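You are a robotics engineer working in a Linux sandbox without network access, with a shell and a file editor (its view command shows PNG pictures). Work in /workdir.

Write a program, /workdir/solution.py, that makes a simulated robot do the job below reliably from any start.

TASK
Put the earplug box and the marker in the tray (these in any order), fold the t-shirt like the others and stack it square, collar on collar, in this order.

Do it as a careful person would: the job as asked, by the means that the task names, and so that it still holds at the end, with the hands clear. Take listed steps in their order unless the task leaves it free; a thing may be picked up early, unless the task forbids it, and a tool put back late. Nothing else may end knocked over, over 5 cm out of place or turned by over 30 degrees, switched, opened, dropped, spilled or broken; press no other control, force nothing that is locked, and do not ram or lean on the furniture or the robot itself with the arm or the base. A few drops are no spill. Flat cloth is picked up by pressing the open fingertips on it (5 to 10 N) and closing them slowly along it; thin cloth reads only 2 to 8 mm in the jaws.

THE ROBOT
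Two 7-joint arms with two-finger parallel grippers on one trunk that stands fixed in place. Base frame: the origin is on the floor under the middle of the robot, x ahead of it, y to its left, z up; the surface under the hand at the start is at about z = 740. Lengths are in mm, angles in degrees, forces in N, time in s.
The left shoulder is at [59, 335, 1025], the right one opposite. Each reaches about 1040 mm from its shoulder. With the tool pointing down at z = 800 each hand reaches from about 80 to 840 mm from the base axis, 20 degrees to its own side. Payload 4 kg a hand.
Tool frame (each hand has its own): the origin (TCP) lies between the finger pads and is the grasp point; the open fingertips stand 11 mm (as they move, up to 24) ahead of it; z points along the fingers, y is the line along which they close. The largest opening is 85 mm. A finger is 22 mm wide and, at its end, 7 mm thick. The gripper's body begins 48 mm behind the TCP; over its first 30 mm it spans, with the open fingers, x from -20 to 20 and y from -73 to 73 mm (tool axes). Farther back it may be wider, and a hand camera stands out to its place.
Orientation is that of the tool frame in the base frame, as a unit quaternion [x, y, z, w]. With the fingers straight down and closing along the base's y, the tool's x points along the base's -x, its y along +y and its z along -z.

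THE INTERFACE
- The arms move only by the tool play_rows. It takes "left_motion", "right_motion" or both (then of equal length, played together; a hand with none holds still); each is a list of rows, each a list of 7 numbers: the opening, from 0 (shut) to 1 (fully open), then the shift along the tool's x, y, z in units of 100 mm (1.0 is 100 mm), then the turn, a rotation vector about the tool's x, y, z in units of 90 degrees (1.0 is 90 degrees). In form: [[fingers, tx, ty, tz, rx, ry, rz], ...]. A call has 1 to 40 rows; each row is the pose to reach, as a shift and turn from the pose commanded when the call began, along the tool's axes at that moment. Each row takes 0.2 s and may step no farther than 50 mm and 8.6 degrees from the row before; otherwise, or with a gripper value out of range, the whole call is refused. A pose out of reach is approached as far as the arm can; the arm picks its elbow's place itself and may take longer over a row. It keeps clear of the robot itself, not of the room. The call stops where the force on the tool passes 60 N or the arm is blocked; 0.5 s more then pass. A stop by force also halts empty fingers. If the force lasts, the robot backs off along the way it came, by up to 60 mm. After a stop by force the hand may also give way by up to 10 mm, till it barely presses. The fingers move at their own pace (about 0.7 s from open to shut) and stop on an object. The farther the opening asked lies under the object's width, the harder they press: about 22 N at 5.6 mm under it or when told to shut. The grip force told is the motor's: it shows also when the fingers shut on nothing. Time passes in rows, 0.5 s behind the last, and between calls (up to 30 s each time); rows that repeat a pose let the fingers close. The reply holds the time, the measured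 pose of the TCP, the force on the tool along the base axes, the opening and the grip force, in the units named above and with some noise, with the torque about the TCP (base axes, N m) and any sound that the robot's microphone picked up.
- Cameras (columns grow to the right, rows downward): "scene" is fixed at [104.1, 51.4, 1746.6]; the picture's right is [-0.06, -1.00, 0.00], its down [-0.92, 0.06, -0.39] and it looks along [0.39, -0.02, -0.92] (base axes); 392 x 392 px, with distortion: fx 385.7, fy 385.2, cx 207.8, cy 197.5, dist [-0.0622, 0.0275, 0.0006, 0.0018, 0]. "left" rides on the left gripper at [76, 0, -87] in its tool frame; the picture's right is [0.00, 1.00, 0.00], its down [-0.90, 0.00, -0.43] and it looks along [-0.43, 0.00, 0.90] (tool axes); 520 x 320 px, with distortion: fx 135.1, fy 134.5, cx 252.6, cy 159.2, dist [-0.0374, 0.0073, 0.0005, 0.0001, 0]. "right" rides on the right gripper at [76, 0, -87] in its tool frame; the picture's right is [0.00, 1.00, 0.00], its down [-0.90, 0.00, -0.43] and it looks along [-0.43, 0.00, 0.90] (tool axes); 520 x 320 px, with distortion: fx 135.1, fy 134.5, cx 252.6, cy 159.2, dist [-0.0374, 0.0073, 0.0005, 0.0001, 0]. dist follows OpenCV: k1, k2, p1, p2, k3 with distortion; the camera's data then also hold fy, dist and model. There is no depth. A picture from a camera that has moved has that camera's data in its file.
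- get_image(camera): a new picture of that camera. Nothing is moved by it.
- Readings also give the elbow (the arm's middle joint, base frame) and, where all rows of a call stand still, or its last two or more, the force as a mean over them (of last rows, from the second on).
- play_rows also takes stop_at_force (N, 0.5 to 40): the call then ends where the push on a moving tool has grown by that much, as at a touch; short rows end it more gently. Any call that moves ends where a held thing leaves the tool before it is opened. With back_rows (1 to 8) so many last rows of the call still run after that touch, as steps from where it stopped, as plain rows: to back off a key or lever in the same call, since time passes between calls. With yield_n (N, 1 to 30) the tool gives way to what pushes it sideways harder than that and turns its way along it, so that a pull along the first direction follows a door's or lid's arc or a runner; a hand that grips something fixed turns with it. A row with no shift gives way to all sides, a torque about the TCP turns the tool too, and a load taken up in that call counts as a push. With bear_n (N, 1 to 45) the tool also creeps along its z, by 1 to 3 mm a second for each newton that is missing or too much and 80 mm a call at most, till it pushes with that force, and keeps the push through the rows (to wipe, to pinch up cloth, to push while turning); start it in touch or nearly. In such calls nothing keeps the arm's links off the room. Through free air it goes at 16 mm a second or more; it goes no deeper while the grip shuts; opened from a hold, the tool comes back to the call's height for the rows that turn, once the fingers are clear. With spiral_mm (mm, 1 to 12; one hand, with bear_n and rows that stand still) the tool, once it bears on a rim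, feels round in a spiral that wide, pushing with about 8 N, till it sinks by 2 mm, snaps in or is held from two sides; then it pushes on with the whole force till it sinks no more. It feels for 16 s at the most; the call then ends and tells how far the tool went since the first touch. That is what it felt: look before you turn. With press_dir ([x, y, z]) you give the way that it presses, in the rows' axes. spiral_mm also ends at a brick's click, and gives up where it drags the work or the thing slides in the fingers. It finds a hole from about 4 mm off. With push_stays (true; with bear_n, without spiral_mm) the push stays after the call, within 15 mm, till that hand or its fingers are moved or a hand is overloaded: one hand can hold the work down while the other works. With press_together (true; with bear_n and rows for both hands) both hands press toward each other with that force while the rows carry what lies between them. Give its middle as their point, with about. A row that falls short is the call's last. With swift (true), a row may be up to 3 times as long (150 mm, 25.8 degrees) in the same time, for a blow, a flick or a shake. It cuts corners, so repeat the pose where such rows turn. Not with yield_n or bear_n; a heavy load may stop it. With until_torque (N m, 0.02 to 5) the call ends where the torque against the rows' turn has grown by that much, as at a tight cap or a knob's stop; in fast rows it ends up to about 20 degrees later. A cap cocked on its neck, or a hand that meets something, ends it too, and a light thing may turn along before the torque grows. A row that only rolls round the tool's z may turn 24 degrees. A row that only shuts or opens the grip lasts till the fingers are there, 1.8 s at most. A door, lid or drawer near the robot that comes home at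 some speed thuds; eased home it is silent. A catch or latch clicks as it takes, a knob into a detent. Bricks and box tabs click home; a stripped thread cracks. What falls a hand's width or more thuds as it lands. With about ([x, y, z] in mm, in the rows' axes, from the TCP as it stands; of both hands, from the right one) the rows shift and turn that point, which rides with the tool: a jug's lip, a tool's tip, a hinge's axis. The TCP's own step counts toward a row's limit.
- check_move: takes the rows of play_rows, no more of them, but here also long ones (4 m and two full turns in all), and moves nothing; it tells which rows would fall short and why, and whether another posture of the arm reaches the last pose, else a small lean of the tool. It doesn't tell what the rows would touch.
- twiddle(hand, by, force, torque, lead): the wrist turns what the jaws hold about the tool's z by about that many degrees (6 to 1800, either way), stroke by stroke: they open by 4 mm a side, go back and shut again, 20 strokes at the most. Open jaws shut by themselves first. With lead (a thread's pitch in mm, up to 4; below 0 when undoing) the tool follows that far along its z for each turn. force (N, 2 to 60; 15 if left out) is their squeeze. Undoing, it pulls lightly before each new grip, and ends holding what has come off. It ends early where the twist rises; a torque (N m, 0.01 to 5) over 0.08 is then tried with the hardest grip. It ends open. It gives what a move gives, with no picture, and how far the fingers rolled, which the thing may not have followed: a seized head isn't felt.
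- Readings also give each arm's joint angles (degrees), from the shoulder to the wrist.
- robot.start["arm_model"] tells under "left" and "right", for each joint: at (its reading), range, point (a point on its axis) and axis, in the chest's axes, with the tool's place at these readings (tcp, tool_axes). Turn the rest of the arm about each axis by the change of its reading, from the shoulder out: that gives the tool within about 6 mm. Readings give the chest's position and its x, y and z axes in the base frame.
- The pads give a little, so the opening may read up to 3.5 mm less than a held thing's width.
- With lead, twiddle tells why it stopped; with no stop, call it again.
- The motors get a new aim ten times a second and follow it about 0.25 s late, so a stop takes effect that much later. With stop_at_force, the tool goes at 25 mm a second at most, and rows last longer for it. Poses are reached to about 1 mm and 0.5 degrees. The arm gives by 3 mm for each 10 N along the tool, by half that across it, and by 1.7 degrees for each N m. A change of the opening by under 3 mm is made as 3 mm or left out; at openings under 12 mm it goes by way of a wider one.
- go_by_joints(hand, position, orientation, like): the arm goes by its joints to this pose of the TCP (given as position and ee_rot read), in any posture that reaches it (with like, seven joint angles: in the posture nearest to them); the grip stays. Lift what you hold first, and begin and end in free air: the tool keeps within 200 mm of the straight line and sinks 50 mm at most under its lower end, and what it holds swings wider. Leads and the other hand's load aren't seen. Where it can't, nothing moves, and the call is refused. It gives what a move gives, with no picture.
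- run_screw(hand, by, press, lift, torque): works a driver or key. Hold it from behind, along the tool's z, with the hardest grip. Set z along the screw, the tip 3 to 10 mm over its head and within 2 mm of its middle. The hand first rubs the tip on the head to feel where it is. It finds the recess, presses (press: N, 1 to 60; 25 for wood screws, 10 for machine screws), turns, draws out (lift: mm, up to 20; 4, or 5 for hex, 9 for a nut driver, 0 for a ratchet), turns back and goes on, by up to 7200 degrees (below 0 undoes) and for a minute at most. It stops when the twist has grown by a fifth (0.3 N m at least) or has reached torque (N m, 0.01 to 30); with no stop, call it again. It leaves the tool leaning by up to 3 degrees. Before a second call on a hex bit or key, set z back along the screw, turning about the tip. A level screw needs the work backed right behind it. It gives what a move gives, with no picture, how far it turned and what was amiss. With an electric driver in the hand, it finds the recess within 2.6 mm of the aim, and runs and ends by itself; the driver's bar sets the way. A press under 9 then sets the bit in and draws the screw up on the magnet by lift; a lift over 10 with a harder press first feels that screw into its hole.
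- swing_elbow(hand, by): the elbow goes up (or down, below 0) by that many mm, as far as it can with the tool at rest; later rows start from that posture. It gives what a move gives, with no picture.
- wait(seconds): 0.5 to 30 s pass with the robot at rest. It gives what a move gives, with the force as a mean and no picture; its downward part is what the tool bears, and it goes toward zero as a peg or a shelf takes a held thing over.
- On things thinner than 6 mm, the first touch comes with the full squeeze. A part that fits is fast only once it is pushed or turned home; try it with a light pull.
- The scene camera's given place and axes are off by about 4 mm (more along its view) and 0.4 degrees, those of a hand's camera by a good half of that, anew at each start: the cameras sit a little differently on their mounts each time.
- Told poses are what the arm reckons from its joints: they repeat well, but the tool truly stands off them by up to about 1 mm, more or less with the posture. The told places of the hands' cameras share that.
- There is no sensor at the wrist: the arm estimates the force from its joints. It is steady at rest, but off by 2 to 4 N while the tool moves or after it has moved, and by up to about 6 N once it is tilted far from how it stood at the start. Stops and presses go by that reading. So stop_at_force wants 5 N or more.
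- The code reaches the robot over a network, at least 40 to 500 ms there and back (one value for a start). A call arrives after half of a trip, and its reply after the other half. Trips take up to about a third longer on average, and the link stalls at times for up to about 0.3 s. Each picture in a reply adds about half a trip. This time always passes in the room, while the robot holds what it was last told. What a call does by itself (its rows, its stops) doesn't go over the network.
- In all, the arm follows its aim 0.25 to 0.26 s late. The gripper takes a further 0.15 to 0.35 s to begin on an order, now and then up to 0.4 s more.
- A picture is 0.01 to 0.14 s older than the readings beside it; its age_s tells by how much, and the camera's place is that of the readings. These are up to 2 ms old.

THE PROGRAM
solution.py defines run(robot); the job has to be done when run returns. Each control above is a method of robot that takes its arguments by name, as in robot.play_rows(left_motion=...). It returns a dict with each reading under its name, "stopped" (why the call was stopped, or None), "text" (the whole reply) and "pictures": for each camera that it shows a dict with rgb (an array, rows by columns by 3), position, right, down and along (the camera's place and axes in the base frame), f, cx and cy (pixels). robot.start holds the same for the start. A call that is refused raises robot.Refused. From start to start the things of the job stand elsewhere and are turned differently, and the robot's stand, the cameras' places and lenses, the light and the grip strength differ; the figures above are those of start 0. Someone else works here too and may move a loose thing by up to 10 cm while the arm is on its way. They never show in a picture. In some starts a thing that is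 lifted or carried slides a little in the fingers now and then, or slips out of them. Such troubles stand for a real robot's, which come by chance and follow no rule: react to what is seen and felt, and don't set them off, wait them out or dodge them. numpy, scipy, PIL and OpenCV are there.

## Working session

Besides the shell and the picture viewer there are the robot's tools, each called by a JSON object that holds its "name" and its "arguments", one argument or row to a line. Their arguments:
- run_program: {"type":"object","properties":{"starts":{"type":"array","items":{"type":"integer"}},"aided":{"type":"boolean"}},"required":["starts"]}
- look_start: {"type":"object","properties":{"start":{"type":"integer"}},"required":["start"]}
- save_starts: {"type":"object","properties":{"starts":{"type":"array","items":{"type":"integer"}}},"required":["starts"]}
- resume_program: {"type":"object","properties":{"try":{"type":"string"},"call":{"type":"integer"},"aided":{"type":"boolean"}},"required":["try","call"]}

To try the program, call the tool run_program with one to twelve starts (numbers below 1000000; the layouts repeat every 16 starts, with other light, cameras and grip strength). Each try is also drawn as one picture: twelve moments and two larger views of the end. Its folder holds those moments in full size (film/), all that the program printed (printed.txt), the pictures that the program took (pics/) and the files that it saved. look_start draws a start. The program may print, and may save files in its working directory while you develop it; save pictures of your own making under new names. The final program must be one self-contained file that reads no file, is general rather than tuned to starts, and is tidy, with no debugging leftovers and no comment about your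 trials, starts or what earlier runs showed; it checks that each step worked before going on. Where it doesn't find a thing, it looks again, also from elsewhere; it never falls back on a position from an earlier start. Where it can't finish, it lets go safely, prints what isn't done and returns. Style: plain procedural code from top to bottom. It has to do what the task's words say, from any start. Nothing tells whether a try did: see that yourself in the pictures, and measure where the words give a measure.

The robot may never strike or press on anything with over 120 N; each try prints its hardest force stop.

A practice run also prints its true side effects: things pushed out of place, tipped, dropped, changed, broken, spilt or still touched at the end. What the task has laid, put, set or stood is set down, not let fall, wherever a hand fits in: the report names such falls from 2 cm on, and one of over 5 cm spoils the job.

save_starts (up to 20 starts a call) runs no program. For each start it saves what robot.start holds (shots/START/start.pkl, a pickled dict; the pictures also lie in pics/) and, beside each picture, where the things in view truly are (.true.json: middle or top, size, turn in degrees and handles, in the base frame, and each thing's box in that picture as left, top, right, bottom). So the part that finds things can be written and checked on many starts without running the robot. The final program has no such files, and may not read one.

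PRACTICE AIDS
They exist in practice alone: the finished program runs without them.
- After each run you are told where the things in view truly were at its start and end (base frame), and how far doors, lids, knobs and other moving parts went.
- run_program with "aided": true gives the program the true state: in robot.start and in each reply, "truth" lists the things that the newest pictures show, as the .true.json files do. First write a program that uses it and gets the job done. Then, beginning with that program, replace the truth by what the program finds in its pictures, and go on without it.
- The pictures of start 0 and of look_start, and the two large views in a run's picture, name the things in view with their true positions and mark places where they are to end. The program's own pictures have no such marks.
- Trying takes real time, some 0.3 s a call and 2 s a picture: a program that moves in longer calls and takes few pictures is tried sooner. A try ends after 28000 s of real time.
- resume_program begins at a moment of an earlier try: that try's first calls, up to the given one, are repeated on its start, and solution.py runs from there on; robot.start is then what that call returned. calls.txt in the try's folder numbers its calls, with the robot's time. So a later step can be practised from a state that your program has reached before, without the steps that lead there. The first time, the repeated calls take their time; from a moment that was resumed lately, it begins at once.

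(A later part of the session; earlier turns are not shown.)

View /tmp/m.png

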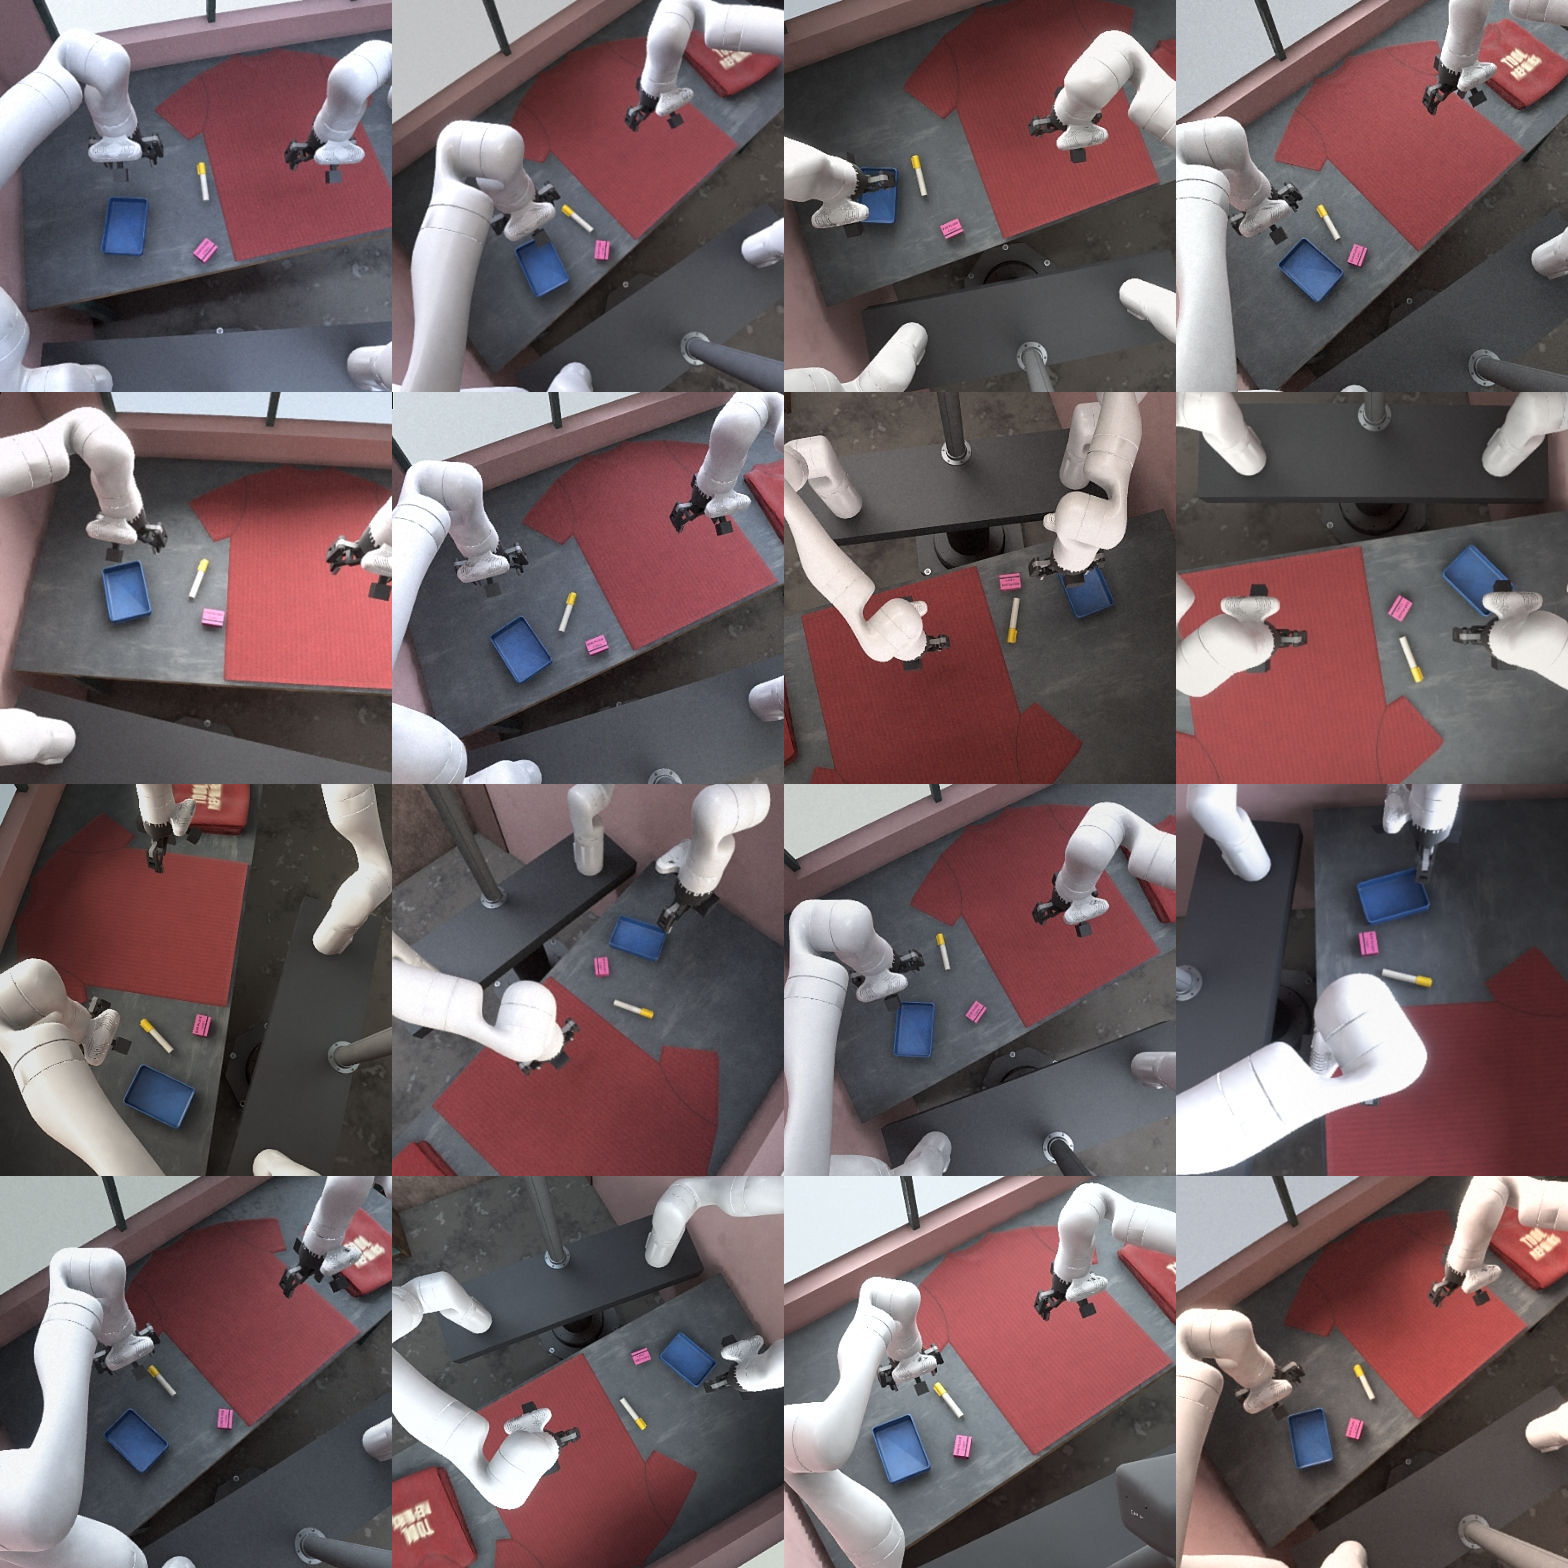

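View /tmp/m2.png

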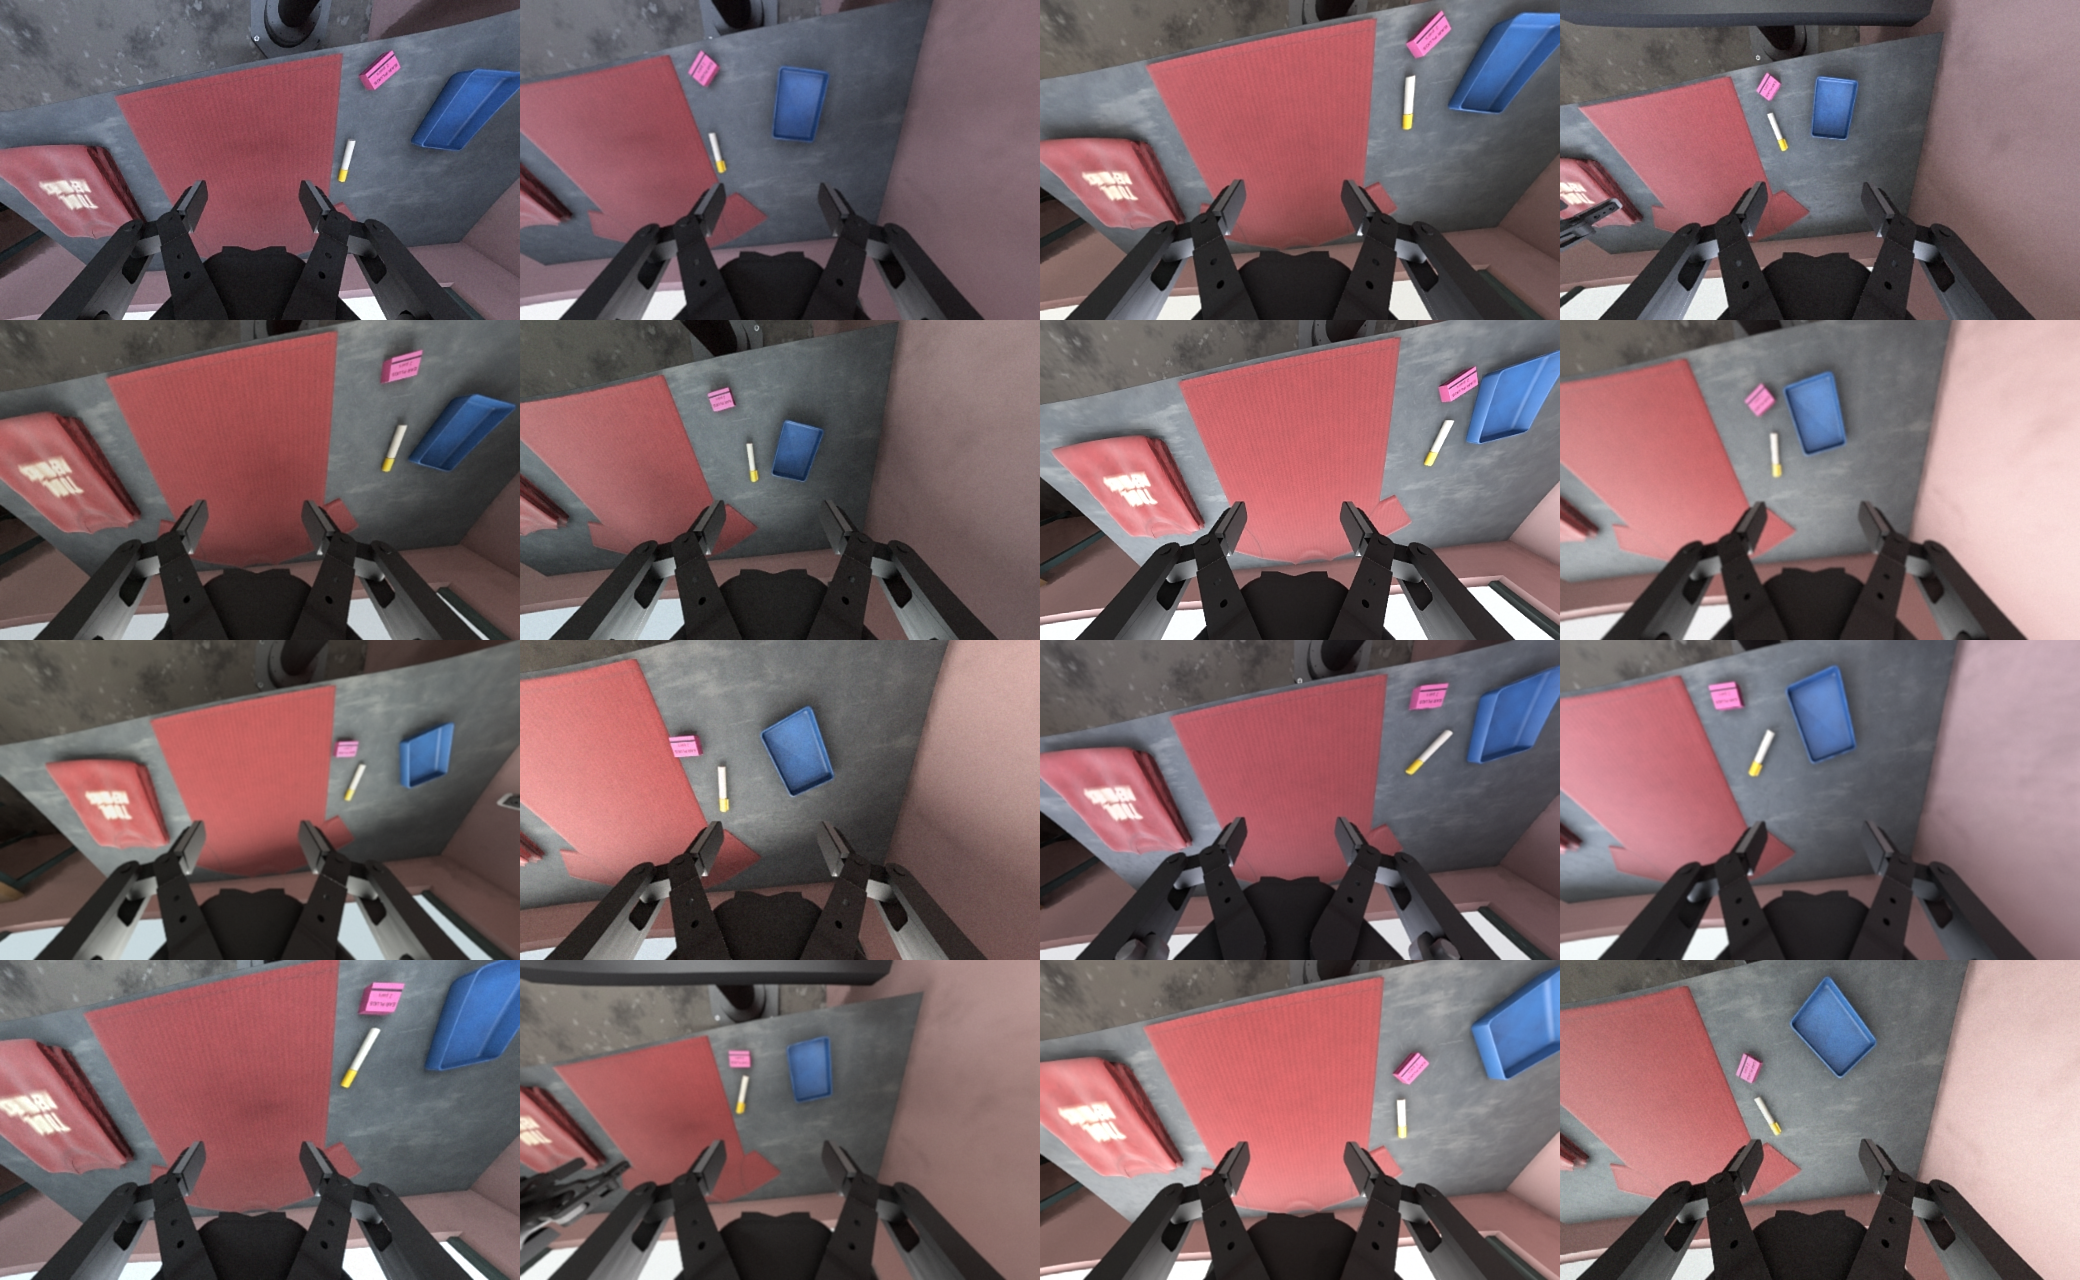

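View /tmp/m3.png

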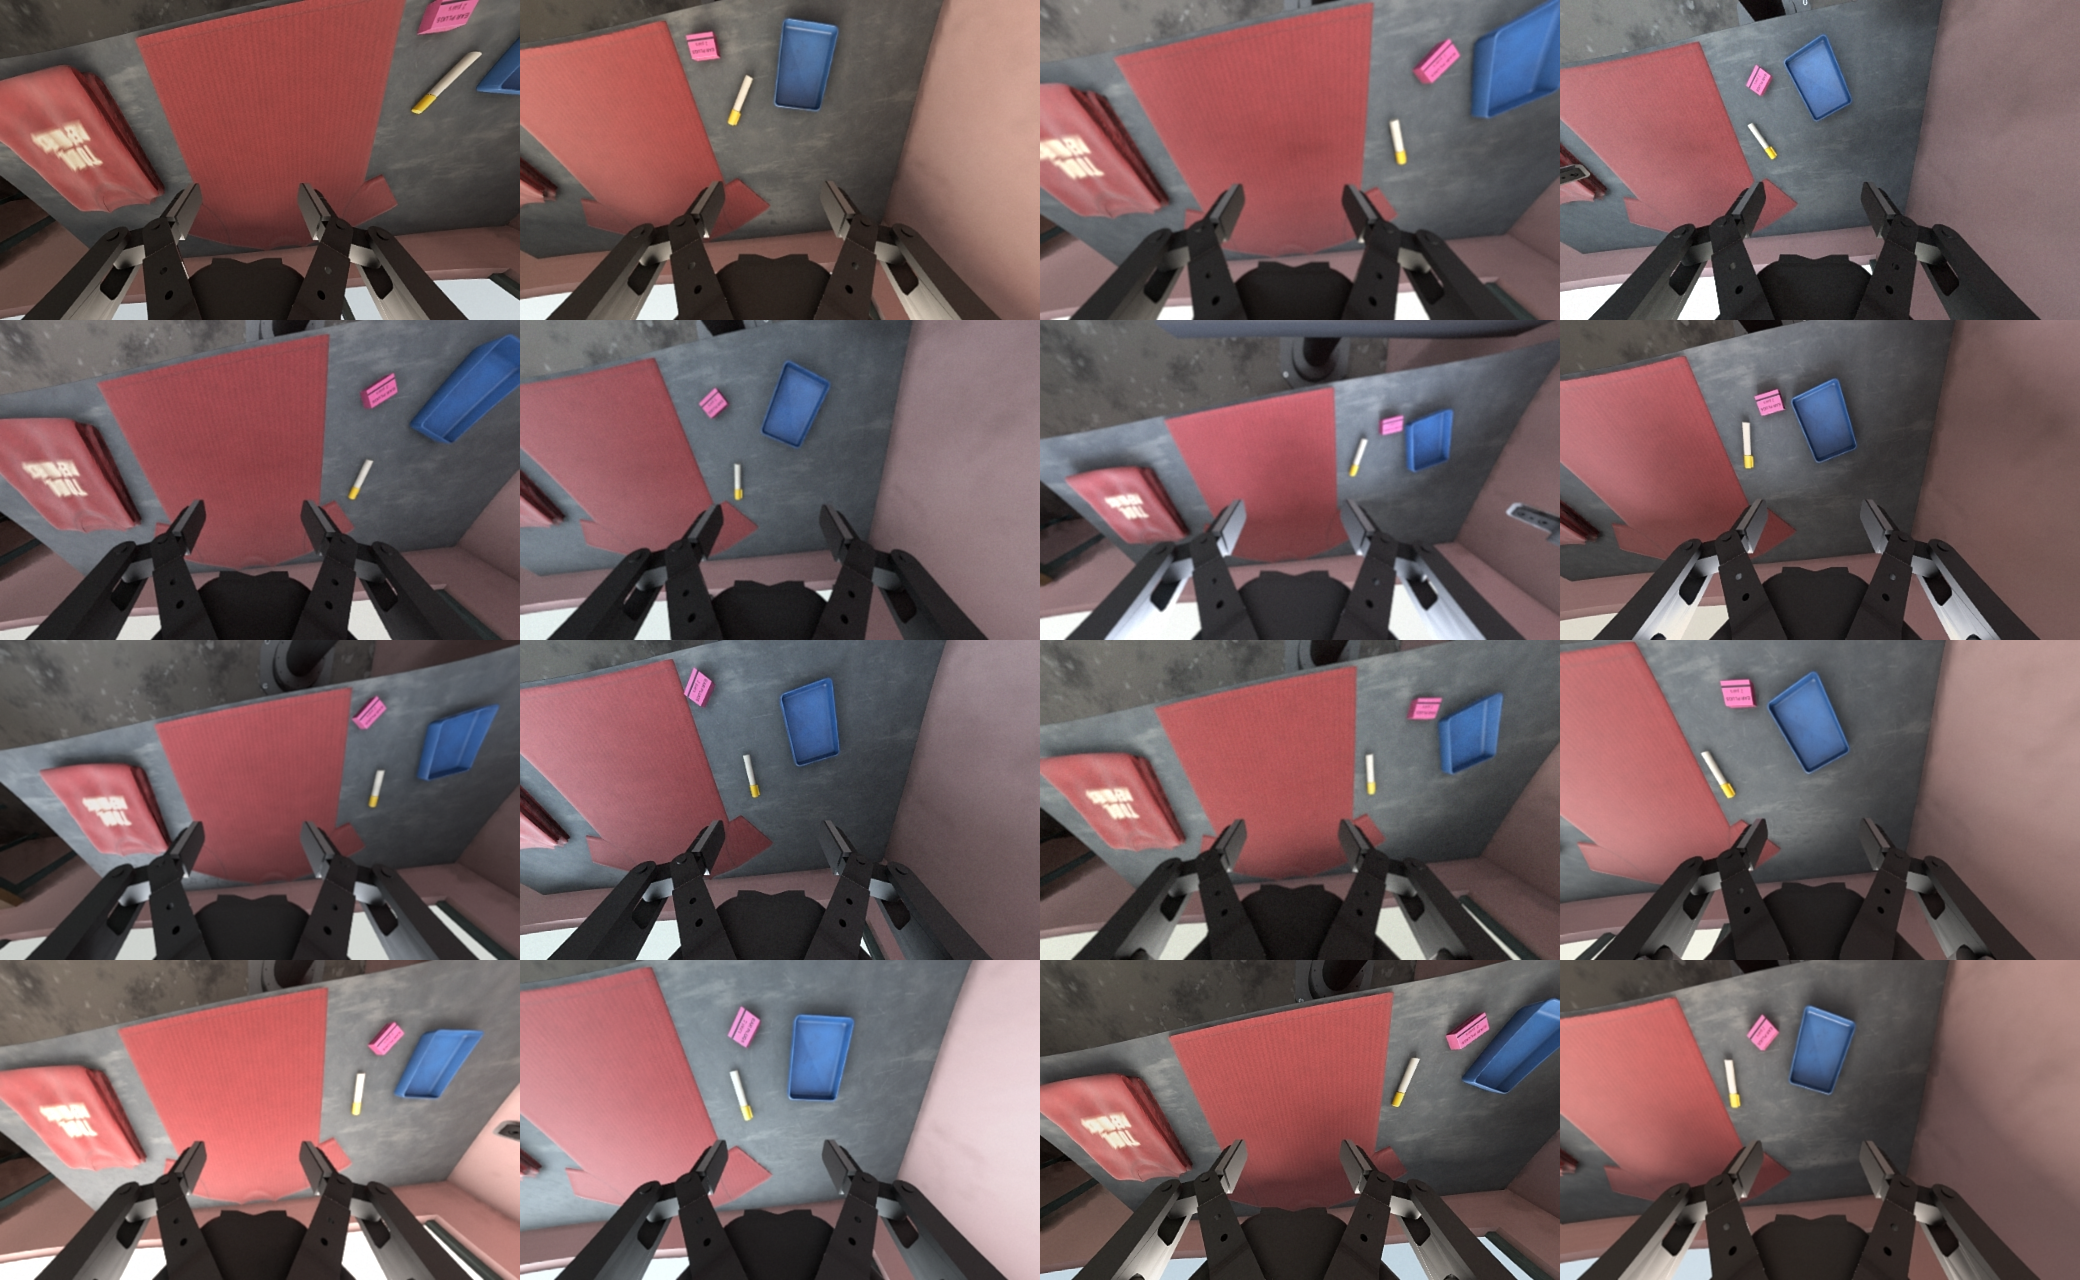

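```bash
cd /workdir; python3 -c "
import json,pickle
for i in range(16):
    T={}
    for c in ('scene','right','left'):
        for t in json.load(open(f'shots/{i}/pics/000_{c}.true.json'))['things']:
            T[t['name']]=t
    d=pickle.load(open(f'shots/{i}/start.pkl','rb'))
    print(i, d['left_position'], d['right_position'], d['pictures']['scene']['position'], d['pictures']['scene']['f'],d['pictures']['left']['f'], d['pictures']['right']['f'])
    for n,t in T.items():
        if n=='red t-shirt': print('   ',n,t['own_corners'],t['neck'])
        elif n=='tray inside': pass
        elif n in('tray','marker','earplug box'): print('   ',n,t['centre'],t['yaw'],end='')
        else: print('   ',t)
    print()
"
```

```text
0 [507.5, 194.4, 1018.4] [499.6, -214.0, 977.2] [ 104.1   51.4 1746.6] 385.7 135.1 135.1
    earplug box [374.0, 43.0, 751.0] -43.0    marker [580.0, 36.0, 749.0] 4.0    red t-shirt [[420.0, -526.0, 742.0], [342.0, -35.0, 742.0], [867.0, 163.0, 741.0], [980.0, -552.0, 741.0]] [1053.0, -174.0, 742.0]
    tray [455.0, 256.0, 755.0] -96.0
1 [418.2, 191.4, 1077.8] [506.7, -197.3, 1005.5] [ 175.4  174.6 1768.1] 334.9 135.1 135.1
    earplug box [321.0, 70.0, 751.0] -39.0    marker [447.0, 79.0, 749.0] 16.0    red t-shirt [[370.0, -526.0, 742.0], [292.0, -35.0, 742.0], [817.0, 163.0, 741.0], [930.0, -552.0, 741.0]] [1003.0, -174.0, 742.0]
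    tray [381.0, 245.0, 755.0] -95.0
2 [463.4, 284.4, 1056.9] [522.8, -147.5, 1006.7] [ 347.1   44.3 1795. ] 356.6 135.1 135.1
    earplug box [350.0, 156.0, 751.0] -76.0    marker [520.0, 222.0, 749.0] 3.0    red t-shirt [[370.0, -476.0, 742.0], [292.0, 16.0, 742.0], [816.0, 213.0, 741.0], [931.0, -501.0, 741.0]] [1003.0, -123.0, 742.0]
    tray [485.0, 351.0, 755.0] -103.0
3 [489.1, 239.2, 1020.0] [520.4, -258.2, 1024.5] [ 156.9  166.2 1733. ] 344.5 135.1 135.1
    earplug box [377.0, 118.0, 751.0] -53.0    marker [510.0, 136.0, 749.0] -3.0    red t-shirt [[370.0, -526.0, 742.0], [292.0, -35.0, 742.0], [817.0, 163.0, 741.0], [930.0, -552.0, 741.0]] [1003.0, -174.0, 742.0]
    tray [415.0, 249.0, 755.0] -74.0
4 [499.2, 213.5, 979.1] [485.4, -244.5, 1073.0] [ 127.3  -37.6 1711.7] 379.6 135.1 135.1
    earplug box [444.0, 25.0, 751.0] -87.0    marker [548.0, 89.0, 749.0] -6.0    red t-shirt [[370.0, -526.0, 742.0], [292.0, -34.0, 742.0], [816.0, 163.0, 741.0], [931.0, -551.0, 741.0]] [1003.0, -173.0, 742.0]
    tray [465.0, 273.0, 755.0] -63.0
5 [486.7, 242.1, 1009.6] [489.5, -236.5, 1008.8] [  85.6  123.4 1752.9] 366.3 135.1 135.1
    earplug box [333.0, 60.0, 751.0] -85.0    marker [452.0, 113.0, 749.0] -32.0    red t-shirt [[370.0, -526.0, 742.0], [292.0, -34.0, 742.0], [816.0, 163.0, 741.0], [931.0, -551.0, 741.0]] [1003.0, -173.0, 742.0]
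    tray [381.0, 263.0, 755.0] -70.0
6 [417.5, 192.4, 1076.2] [526.3, -134.4, 979.2] [ 659.1   16.5 2106.5] 512.3 135.1 135.1
    earplug box [352.0, 100.0, 751.0] -91.0    marker [457.0, 96.0, 749.0] -16.0    red t-shirt [[370.0, -476.0, 742.0], [292.0, 15.0, 742.0], [817.0, 213.0, 741.0], [930.0, -502.0, 741.0]] [1003.0, -124.0, 742.0]
    tray [386.0, 297.0, 755.0] -77.0
7 [498.9, 215.7, 1012.5] [504.7, -200.8, 989.6] [ 445.2   -2.1 1793.8] 412.0 135.1 135.1
    earplug box [453.0, 65.0, 751.0] -32.0    marker [583.0, 92.0, 749.0] 21.0    red t-shirt [[370.0, -526.0, 742.0], [292.0, -35.0, 742.0], [817.0, 163.0, 741.0], [930.0, -552.0, 741.0]] [1003.0, -174.0, 742.0]
    tray [383.0, 264.0, 755.0] -44.0
8 [510.0, 184.9, 1021.7] [549.1, -303.6, 982.7] [ 260.5  227.3 1737.9] 361.3 135.1 135.1
    earplug box [340.0, 40.0, 751.0] -85.0    marker [449.0, 105.0, 749.0] -28.0    red t-shirt [[370.0, -526.0, 742.0], [292.0, -35.0, 742.0], [817.0, 163.0, 741.0], [930.0, -552.0, 741.0]] [1003.0, -174.0, 742.0]
    tray [385.0, 252.0, 755.0] -96.0
9 [489.4, 235.5, 1055.1] [516.1, -170.6, 974.5] [ 652.4 -156.6 1728.8] 339.6 135.1 135.1
    earplug box [378.0, 101.0, 751.0] -36.0    marker [540.0, 83.0, 749.0] 28.0    red t-shirt [[370.0, -526.0, 742.0], [292.0, -35.0, 742.0], [817.0, 163.0, 741.0], [930.0, -552.0, 741.0]] [1003.0, -174.0, 742.0]
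    tray [384.0, 252.0, 755.0] -62.0
10 [491.9, 231.4, 1038.4] [512.6, -180.9, 1003.3] [ 259.6   84.6 1779.9] 343.7 135.1 135.1
    earplug box [388.0, 90.0, 751.0] -55.0    marker [602.0, 123.0, 749.0] -6.0    red t-shirt [[370.0, -526.0, 742.0], [292.0, -34.0, 742.0], [816.0, 163.0, 741.0], [931.0, -551.0, 741.0]] [1003.0, -173.0, 742.0]
    tray [401.0, 279.0, 755.0] -112.0
11 [487.7, 240.2, 1016.9] [436.2, -145.9, 1081.2] [ 448.8 -181.5 1758.3] 430.0 135.1 135.1
    earplug box [385.0, 140.0, 751.0] -76.0    marker [485.0, 64.0, 749.0] -8.0    red t-shirt [[370.0, -526.0, 742.0], [292.0, -35.0, 742.0], [817.0, 163.0, 741.0], [930.0, -552.0, 741.0]] [1003.0, -174.0, 742.0]
    tray [433.0, 269.0, 755.0] -68.0
12 [514.5, 174.1, 1026.9] [472.7, -267.8, 1049.0] [ 154.3  191.9 1745.6] 351.1 135.1 135.1
    earplug box [346.0, 16.0, 751.0] -36.0    marker [546.0, 116.0, 749.0] 9.0    red t-shirt [[370.0, -526.0, 742.0], [292.0, -34.0, 742.0], [816.0, 163.0, 741.0], [931.0, -551.0, 741.0]] [1003.0, -173.0, 742.0]
    tray [421.0, 264.0, 755.0] -73.0
13 [525.5, 286.3, 985.8] [513.6, -178.0, 1043.0] [ 470.6  -41.3 1792.1] 317.9 135.1 135.1
    earplug box [373.0, 141.0, 751.0] -89.0    marker [540.0, 50.0, 749.0] 16.0    red t-shirt [[370.0, -526.0, 742.0], [292.0, -34.0, 742.0], [816.0, 163.0, 741.0], [931.0, -551.0, 741.0]] [1003.0, -173.0, 742.0]
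    tray [438.0, 282.0, 755.0] -61.0
14 [512.9, 180.0, 976.9] [505.8, -197.9, 1032.4] [ -39.3  247.  2028.3] 512.3 135.1 135.1
    earplug box [389.0, 124.0, 751.0] -33.0    marker [528.0, 104.0, 749.0] 11.0    red t-shirt [[370.0, -526.0, 742.0], [292.0, -35.0, 742.0], [817.0, 163.0, 741.0], [930.0, -552.0, 741.0]] [1003.0, -174.0, 742.0]
    tray [451.0, 271.0, 755.0] -92.0
15 [480.6, 253.1, 1015.5] [488.1, -238.9, 1004.2] [ 179.3  143.8 1765.3] 337.9 135.1 135.1
    earplug box [362.0, 144.0, 751.0] -46.0    marker [475.0, 45.0, 749.0] -6.0    red t-shirt [[370.0, -526.0, 742.0], [292.0, -34.0, 742.0], [816.0, 163.0, 741.0], [931.0, -551.0, 741.0]] [1003.0, -173.0, 742.0]
    tray [405.0, 270.0, 755.0] -106.0
```

View /workdir/runs/002_start1/pics/000_scene.png

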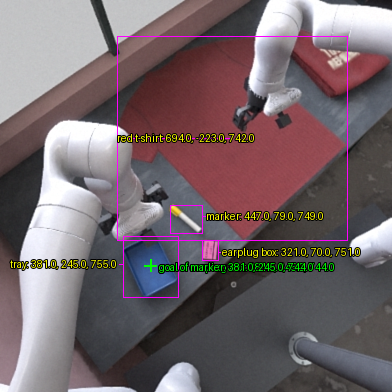

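```bash
mkdir -p /workdir/dev; cd /workdir; cat > dev/vis.py <<'E'
import numpy as np, cv2, json, pickle
def load(path):
    d=json.load(open(path.replace('.png','.json')))
    d={k:(np.array(v) if isinstance(v,list) else v) for k,v in d.items()}
    d['rgb']=cv2.imread(path)[:,:,::-1].copy()
    return d
def project(p,P):
    Q=P-p['position']
    z=Q@p['along']; zz=np.maximum(z,1e-3)
    x=Q@p['right']/zz; y=Q@p['down']/zz
    k1,k2,p1,p2,k3=p['dist']; r2=x*x+y*y
    g=1+k1*r2+k2*r2*r2+k3*r2**3
    xd=x*g+2*p1*x*y+p2*(r2+2*x*x); yd=y*g+p1*(r2+2*y*y)+2*p2*x*y
    u=p['f']*xd+p['cx']; v=p['fy']*yd+p['cy']
    bad=(z<1)|(r2>6)
    return np.where(bad,-99,u),np.where(bad,-99,v)
def ortho(p,z=742,x0=150,x1=1200,y0=-1150,y1=550,s=1.5,grid=True):
    xs=np.arange(x1,x0,-s); ys=np.arange(y1,y0,-s)
    X,Y=np.meshgrid(xs,ys,indexing='ij')
    u,v=project(p,np.stack([X,Y,np.full_like(X,z,dtype=float)],-1))
    im=cv2.remap(p['rgb'][:,:,::-1].copy(),u.astype('f4'),v.astype('f4'),cv2.INTER_CUBIC)
    if grid:
        for x in range(int(np.ceil(x0/100))*100,int(x1),100):
            r=int((x1-x)/s); im[r:r+1,::4]=(0,255,255); cv2.putText(im,str(x),(0,r),0,0.4,(0,255,255))
        for y in range(int(np.ceil(y0/100))*100,int(y1),100):
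            c=int((y1-y)/s); im[::4,c:c+1]=(0,255,255); cv2.putText(im,str(y),(c,12),0,0.4,(0,255,255))
    return im
E
python3 -c "
import sys; sys.path.insert(0,'dev')
from vis import *
a=ortho(load('shots/4/pics/000_right.png')); b=ortho(load('shots/3/pics/000_scene.png'))
cv2.imwrite('/tmp/o.png',np.vstack([a,b]))
"
```

```text
(no output)
```

View /tmp/o.png

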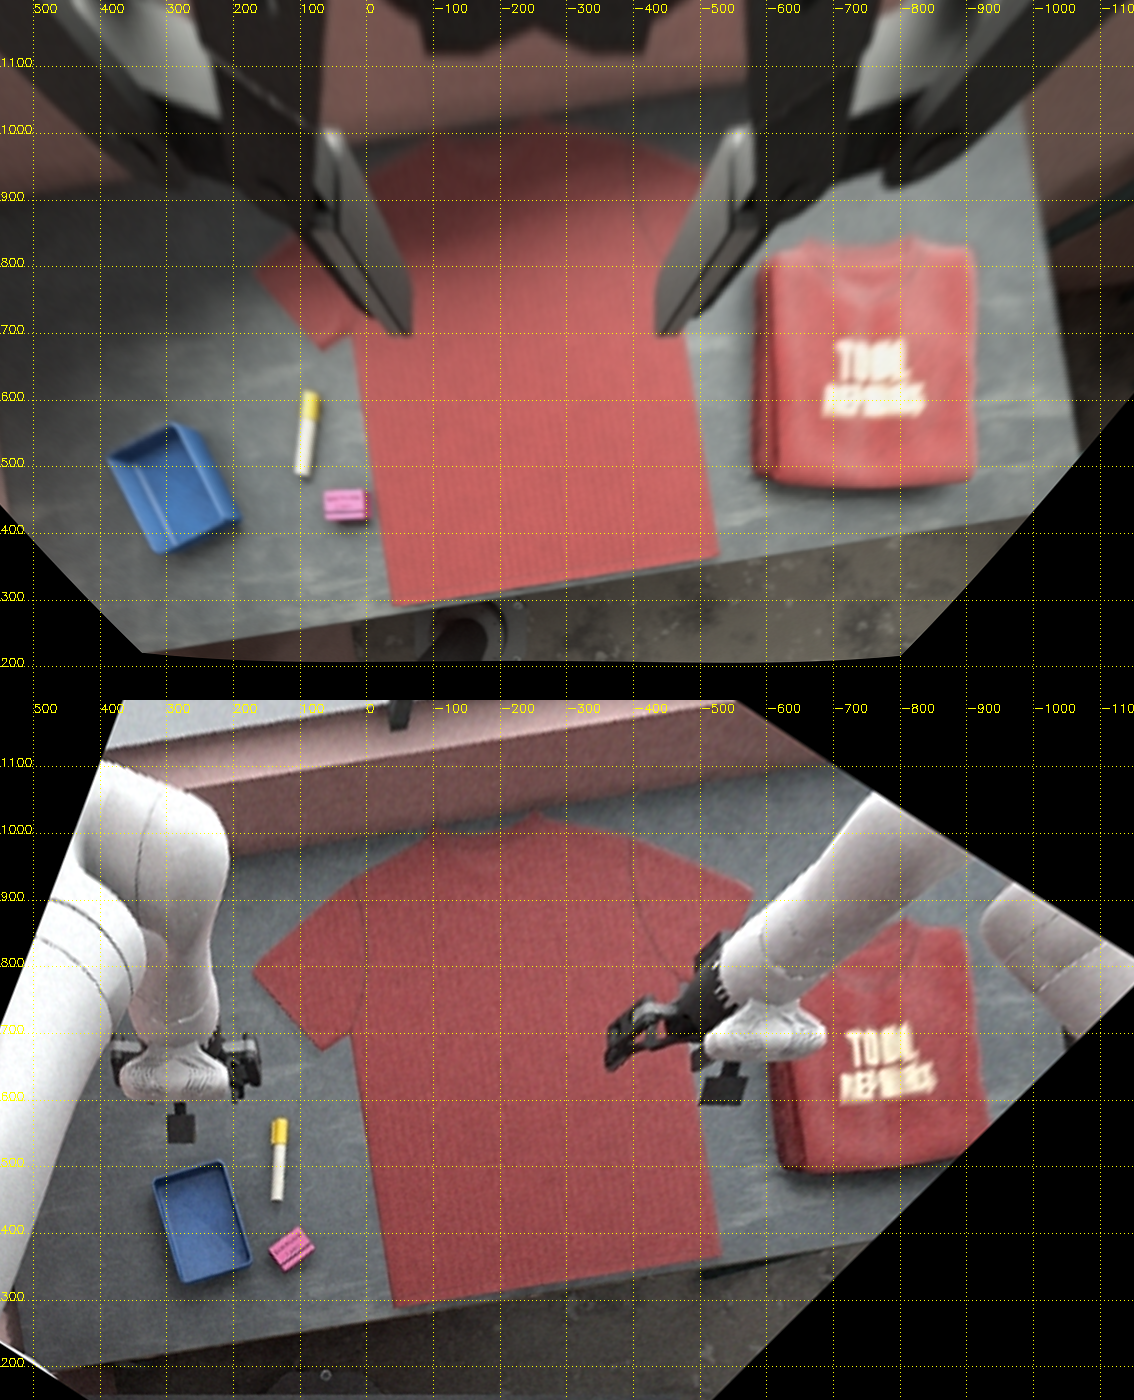

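```bash
cd /workdir; cat > dev/lib0.py <<'E'
import time
import numpy as np
import cv2
from scipy.spatial.transform import Rotation as Rot, Slerp

HANDS = ("left", "right")
S = {}

def note(reply):
    S["last"] = reply
    return reply

def pose(hand):
    r = S["last"]
    return np.array(r[hand + "_position"], float), Rot.from_quat(r[hand + "_ee_rot"])

def tool(yaw=0.0, tilt=0.0, toward=0.0):
    """yaw 0: camera on the robot's side; the fingers lean by tilt toward the heading."""
    down = Rot.from_euler("z", yaw, degrees=True) * Rot.from_quat([0, 1, 0, 0])
    a = np.radians(toward)
    return Rot.from_rotvec(np.radians(tilt) * np.array([np.sin(a), -np.cos(a), 0])) * down

def rows_for(hand, poses):
    p0, r0 = pose(hand)
    inv = r0.inv()
    return [[float(g), *(inv.apply(np.array(p) - p0) / 100).tolist(), *((inv * r).as_rotvec() / (np.pi / 2)).tolist()] for p, r, g in poses]

def play(paths, **kw):
    n = max(len(p) for p in paths.values())
    paths = {h: list(p) + [p[-1]] * (n - len(p)) for h, p in paths.items()}
    for i in range(0, n, 40):
        t = time.time()
        r = note(S["robot"].play_rows(**{h + "_motion": rows_for(h, p[i:i + 40]) for h, p in paths.items()}, **kw))
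        for h, p in paths.items():
            S["grip"][h] = p[i:i + 40][-1][2]
        print("  t=%.1f real %.1f n=%d" % (r["time_s"], time.time() - t, len(list(paths.values())[0][i:i+40])), r["stopped"], *["%s %s err %.0f F%s w%.1f" % (h[0], r[h + "_position"], np.linalg.norm(np.array(r[h + "_position"]) - paths[h][i:i+40][-1][0]), r[h + "_wrist_force"], r[h + "_gripper_width"]) for h in paths])
        if r["stopped"]:
            break
    return r

def path(ways, step=40.0, turn=7.5):
    """ways: hand -> list of (position, rotation, opening), equally many for each hand."""
    cur = {h: (*pose(h), S["grip"][h]) for h in ways}
    out = {h: [] for h in ways}
    for k in range(len(next(iter(ways.values())))):
        nxt = {h: tuple(c if w is None else w for c, w in zip(cur[h], ways[h][k])) for h in ways}
        n = 1
        for h in ways:
            n = max(n, int(np.ceil(np.linalg.norm(np.array(nxt[h][0]) - cur[h][0]) / step)), int(np.ceil(np.degrees((cur[h][1].inv() * nxt[h][1]).magnitude()) / turn)))
        for h in ways:
            (p0, r0, g0), (p1, r1, g1) = cur[h], nxt[h]
            p0, p1 = np.array(p0, float), np.array(p1, float)
            dr = (r0.inv() * r1).as_rotvec()
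            for i in range(1, n + 1):
                out[h].append((p0 + (p1 - p0) * i / n, r0 * Rot.from_rotvec(dr * i / n), g0 + (g1 - g0) * i / n))
        cur = nxt
    return out

def move(ways, step=40.0, turn=7.5, **kw):
    return play(path(ways, step, turn), **kw)

def snap(*cams):
    out = []
    for c in cams:
        r = S["robot"].get_image(camera=c)
        out.append(r["pictures"][c])
        if "truth" in r:
            for t in r["truth"]:
                if "shirt" in t["name"] and c == cams[0]: print("   truth", t)
    return out

def begin(robot):
    S["robot"] = robot
    note(robot.start)
    S["grip"] = {h: min(1.0, max(0.0, robot.start[h + "_gripper_width"] / 85)) for h in HANDS}
    for h in HANDS:
        if S["grip"][h] < 0.12: S["grip"][h] = 0.0
E
cat > dev/e1.py <<'E'

def run(robot):
    begin(robot)
    print(robot.start.get("truth"))
    r = move({"right": [([600, -700, 1050], tool(0), 1)], "left": [([450, 100, 1050], tool(0), 1)]})
    print(r["text"]); print(list(r["pictures"]))
    snap("right", "scene")
    move({"right": [([600, -720, 900], tool(0), 1)]})
    snap("right")
    move({"right": [([500, -400, 1050], tool(0), 1)], "left": [([335, -65, 790], tool(9), 0.5)]})
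    snap("left")
    r = move({"left": [([335, -65, 740], tool(9), 0.5)]}, step=5, stop_at_force=6)
    print(r["text"])
    p, R = pose("left")
    r = play({"left": [(p, R, g) for g in list(np.linspace(0.5, 0, 12)) + [0, 0]]}, bear_n=7)
    print(r["text"])
    snap("left")
    r = move({"left": [([350, -100, 900], tool(9), 0)]}, step=25)
    print(r["text"])
    snap("left", "right", "scene")
    r = move({"left": [([360, -250, 790], tool(9), 0)]}, step=25)
    snap("left", "right", "scene")
    r = move({"left": [(None, None, 0.5),(None, None, 0.5),(None, None, 0.5), ([360, -250, 900], None, None), ([400, 100, 1000], None, None)]})
    snap("left", "right", "scene")
E
cat dev/lib0.py dev/e1.py > solution.py
```

```text
(no output)
```

{"name": "run_program", "arguments": {
  "starts": [1],
  "aided": true
}}

```text
start 1: the program ran to its end; ended at 35 s after 22 calls; force stops 0; side effects: none; picture: runs/003_start1/film.png
truly, at the start (base frame, mm): earplug box middle [321.0, 70.0, 751.0], turned -39.0 degrees; tray inside top [381.0, 245.0, 744.0], turned -95.0 degrees; marker middle [447.0, 79.0, 749.0], turned 16.0 degrees; red t-shirt middle [694.0, -223.0, 742.0], its own corners (two of the hem, then the upper outer ends) [[370.0, -526.0, 742.0], [292.0, -35.0, 742.0], [817.0, 163.0, 741.0], [930.0, -552.0, 741.0]], the middle of its top edge [1003.0, -174.0, 742.0], 100% lying open; tray middle [381.0, 245.0, 755.0], turned -95.0 degrees
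truly, at the end (base frame, mm): earplug box middle [321.0, 70.0, 751.0], turned -39.0 degrees; tray inside top [381.0, 245.0, 744.0], turned -95.0 degrees; marker middle [447.0, 79.0, 749.0], turned 16.0 degrees; red t-shirt middle [677.0, -235.0, 745.0], its own corners (two of the hem, then the upper outer ends) [[355.0, -509.0, 742.0], [331.0, -221.0, 753.0], [742.0, 129.0, 741.0], [919.0, -544.0, 741.0]], the middle of its top edge [984.0, -164.0, 742.0], 88% lying open; tray middle [381.0, 245.0, 755.0], turned -95.0 degrees
s: [[1.0, 0.0, 0.0001], [0.0, 1.0, 0.0], [-0.0001, 0.0, 1.0]]
   truth {'name': 'red t-shirt', 'centre': [689.0, -218.0, 742.0], 'corners': [[306.0, -44.0, 744.0], [357.0, -510.0, 742.0], [910.0, -561.0, 742.0], [817.0, 163.0, 741.0]], 'top_z': 758.0, 'own_corners': [[357.0, -510.0, 742.0], [306.0, -44.0, 744.0], [817.0, 163.0, 741.0], [918.0, -550.0, 741.0]], 'lies_open': 1.0, 'neck': [1000.0, -175.0, 742.0]}
  t=20.7 real 22.0 n=6 None l [348.7, -99.5, 896.0] err 4 F[-1.0, 0.5, -0.8] w4.0
time_s: 20.7
left_position: [348.7, -99.5, 896.0]
left_ee_rot: [-0.08, 0.997, 0.003, -0.001]
left_wrist_force: [-1.0, 0.5, -0.8]
left_torque: [-0.02, -0.03, 0.03]
left_gripper_width: 4.0
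left_grasp_force: 21.9
left_joint angles: [30.9, 44.6, -45.9, 83.1, 33.3, 66.9, 88.9]
left_elbow: [314.0, 186.1, 1327.9]
right_position: [501.0, -400.1, 1049.2]
right_ee_rot: [0.002, 1.0, -0.003, 0.001]
right_wrist_force: [0.6, 1.6, 1.9]
right_torque: [-0.45, -0.04, -0.1]
right_gripper_width: 85.2
right_grasp_force: 0.0
right_joint angles: [-50.2, 51.5, -97.4, 81.0, 52.6, 101.5, 142.6]
right_elbow: [259.1, -588.1, 1291.9]
left joints allow a turn about the tool's z of: [100.0, -330.0]
chest position: [-0.1, -0.0, 1024.7]
chest axes: [[1.0, 0.0, 0.0], [0.0, 1.0, 0.0], [0.0, 0.0, 1.0]]
   truth {'name': 'red t-shirt', 'centre': [681.0, -220.0, 753.0], 'corners': [[354.0, -509.0, 742.0], [901.0, -567.0, 743.0], [912.0, 34.0, 741.0], [318.0, -88.0, 849.0]], 'top_z': 887.0, 'own_corners': [[354.0, -509.0, 742.0], [318.0, -88.0, 849.0], [789.0, 160.0, 741.0], [918.0, -545.0, 741.0]], 'lies_open': 0.98, 'neck': [989.0, -166.0, 742.0]}
  t=25.8 real 30.8 n=8 None l [359.1, -249.5, 788.9] err 2 F[-0.3, 0.5, -0.4] w4.0
   truth {'name': 'red t-shirt', 'centre': [677.0, -236.0, 745.0], 'corners': [[355.0, -509.0, 742.0], [902.0, -566.0, 743.0], [989.0, -82.0, 742.0], [317.0, -169.0, 749.0]], 'top_z': 785.0, 'own_corners': [[355.0, -509.0, 742.0], [329.0, -226.0, 755.0], [742.0, 129.0, 741.0], [919.0, -544.0, 741.0]], 'lies_open': 0.88, 'neck': [984.0, -164.0, 742.0]}
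  t=32.5 real 20.7 n=16 None l [399.5, 100.9, 998.0] err 2 F[-0.6, 0.5, -0.1] w43.1
   truth {'name': 'red t-shirt', 'centre': [677.0, -235.0, 745.0], 'corners': [[355.0, -509.0, 742.0], [902.0, -566.0, 743.0], [989.0, -82.0, 742.0], [317.0, -167.0, 743.0]], 'top_z': 785.0, 'own_corners': [[355.0, -509.0, 742.0], [331.0, -221.0, 753.0], [742.0, 129.0, 741.0], [919.0, -544.0, 741.0]], 'lies_open': 0.88, 'neck': [984.0, -164.0, 742.0]}
```

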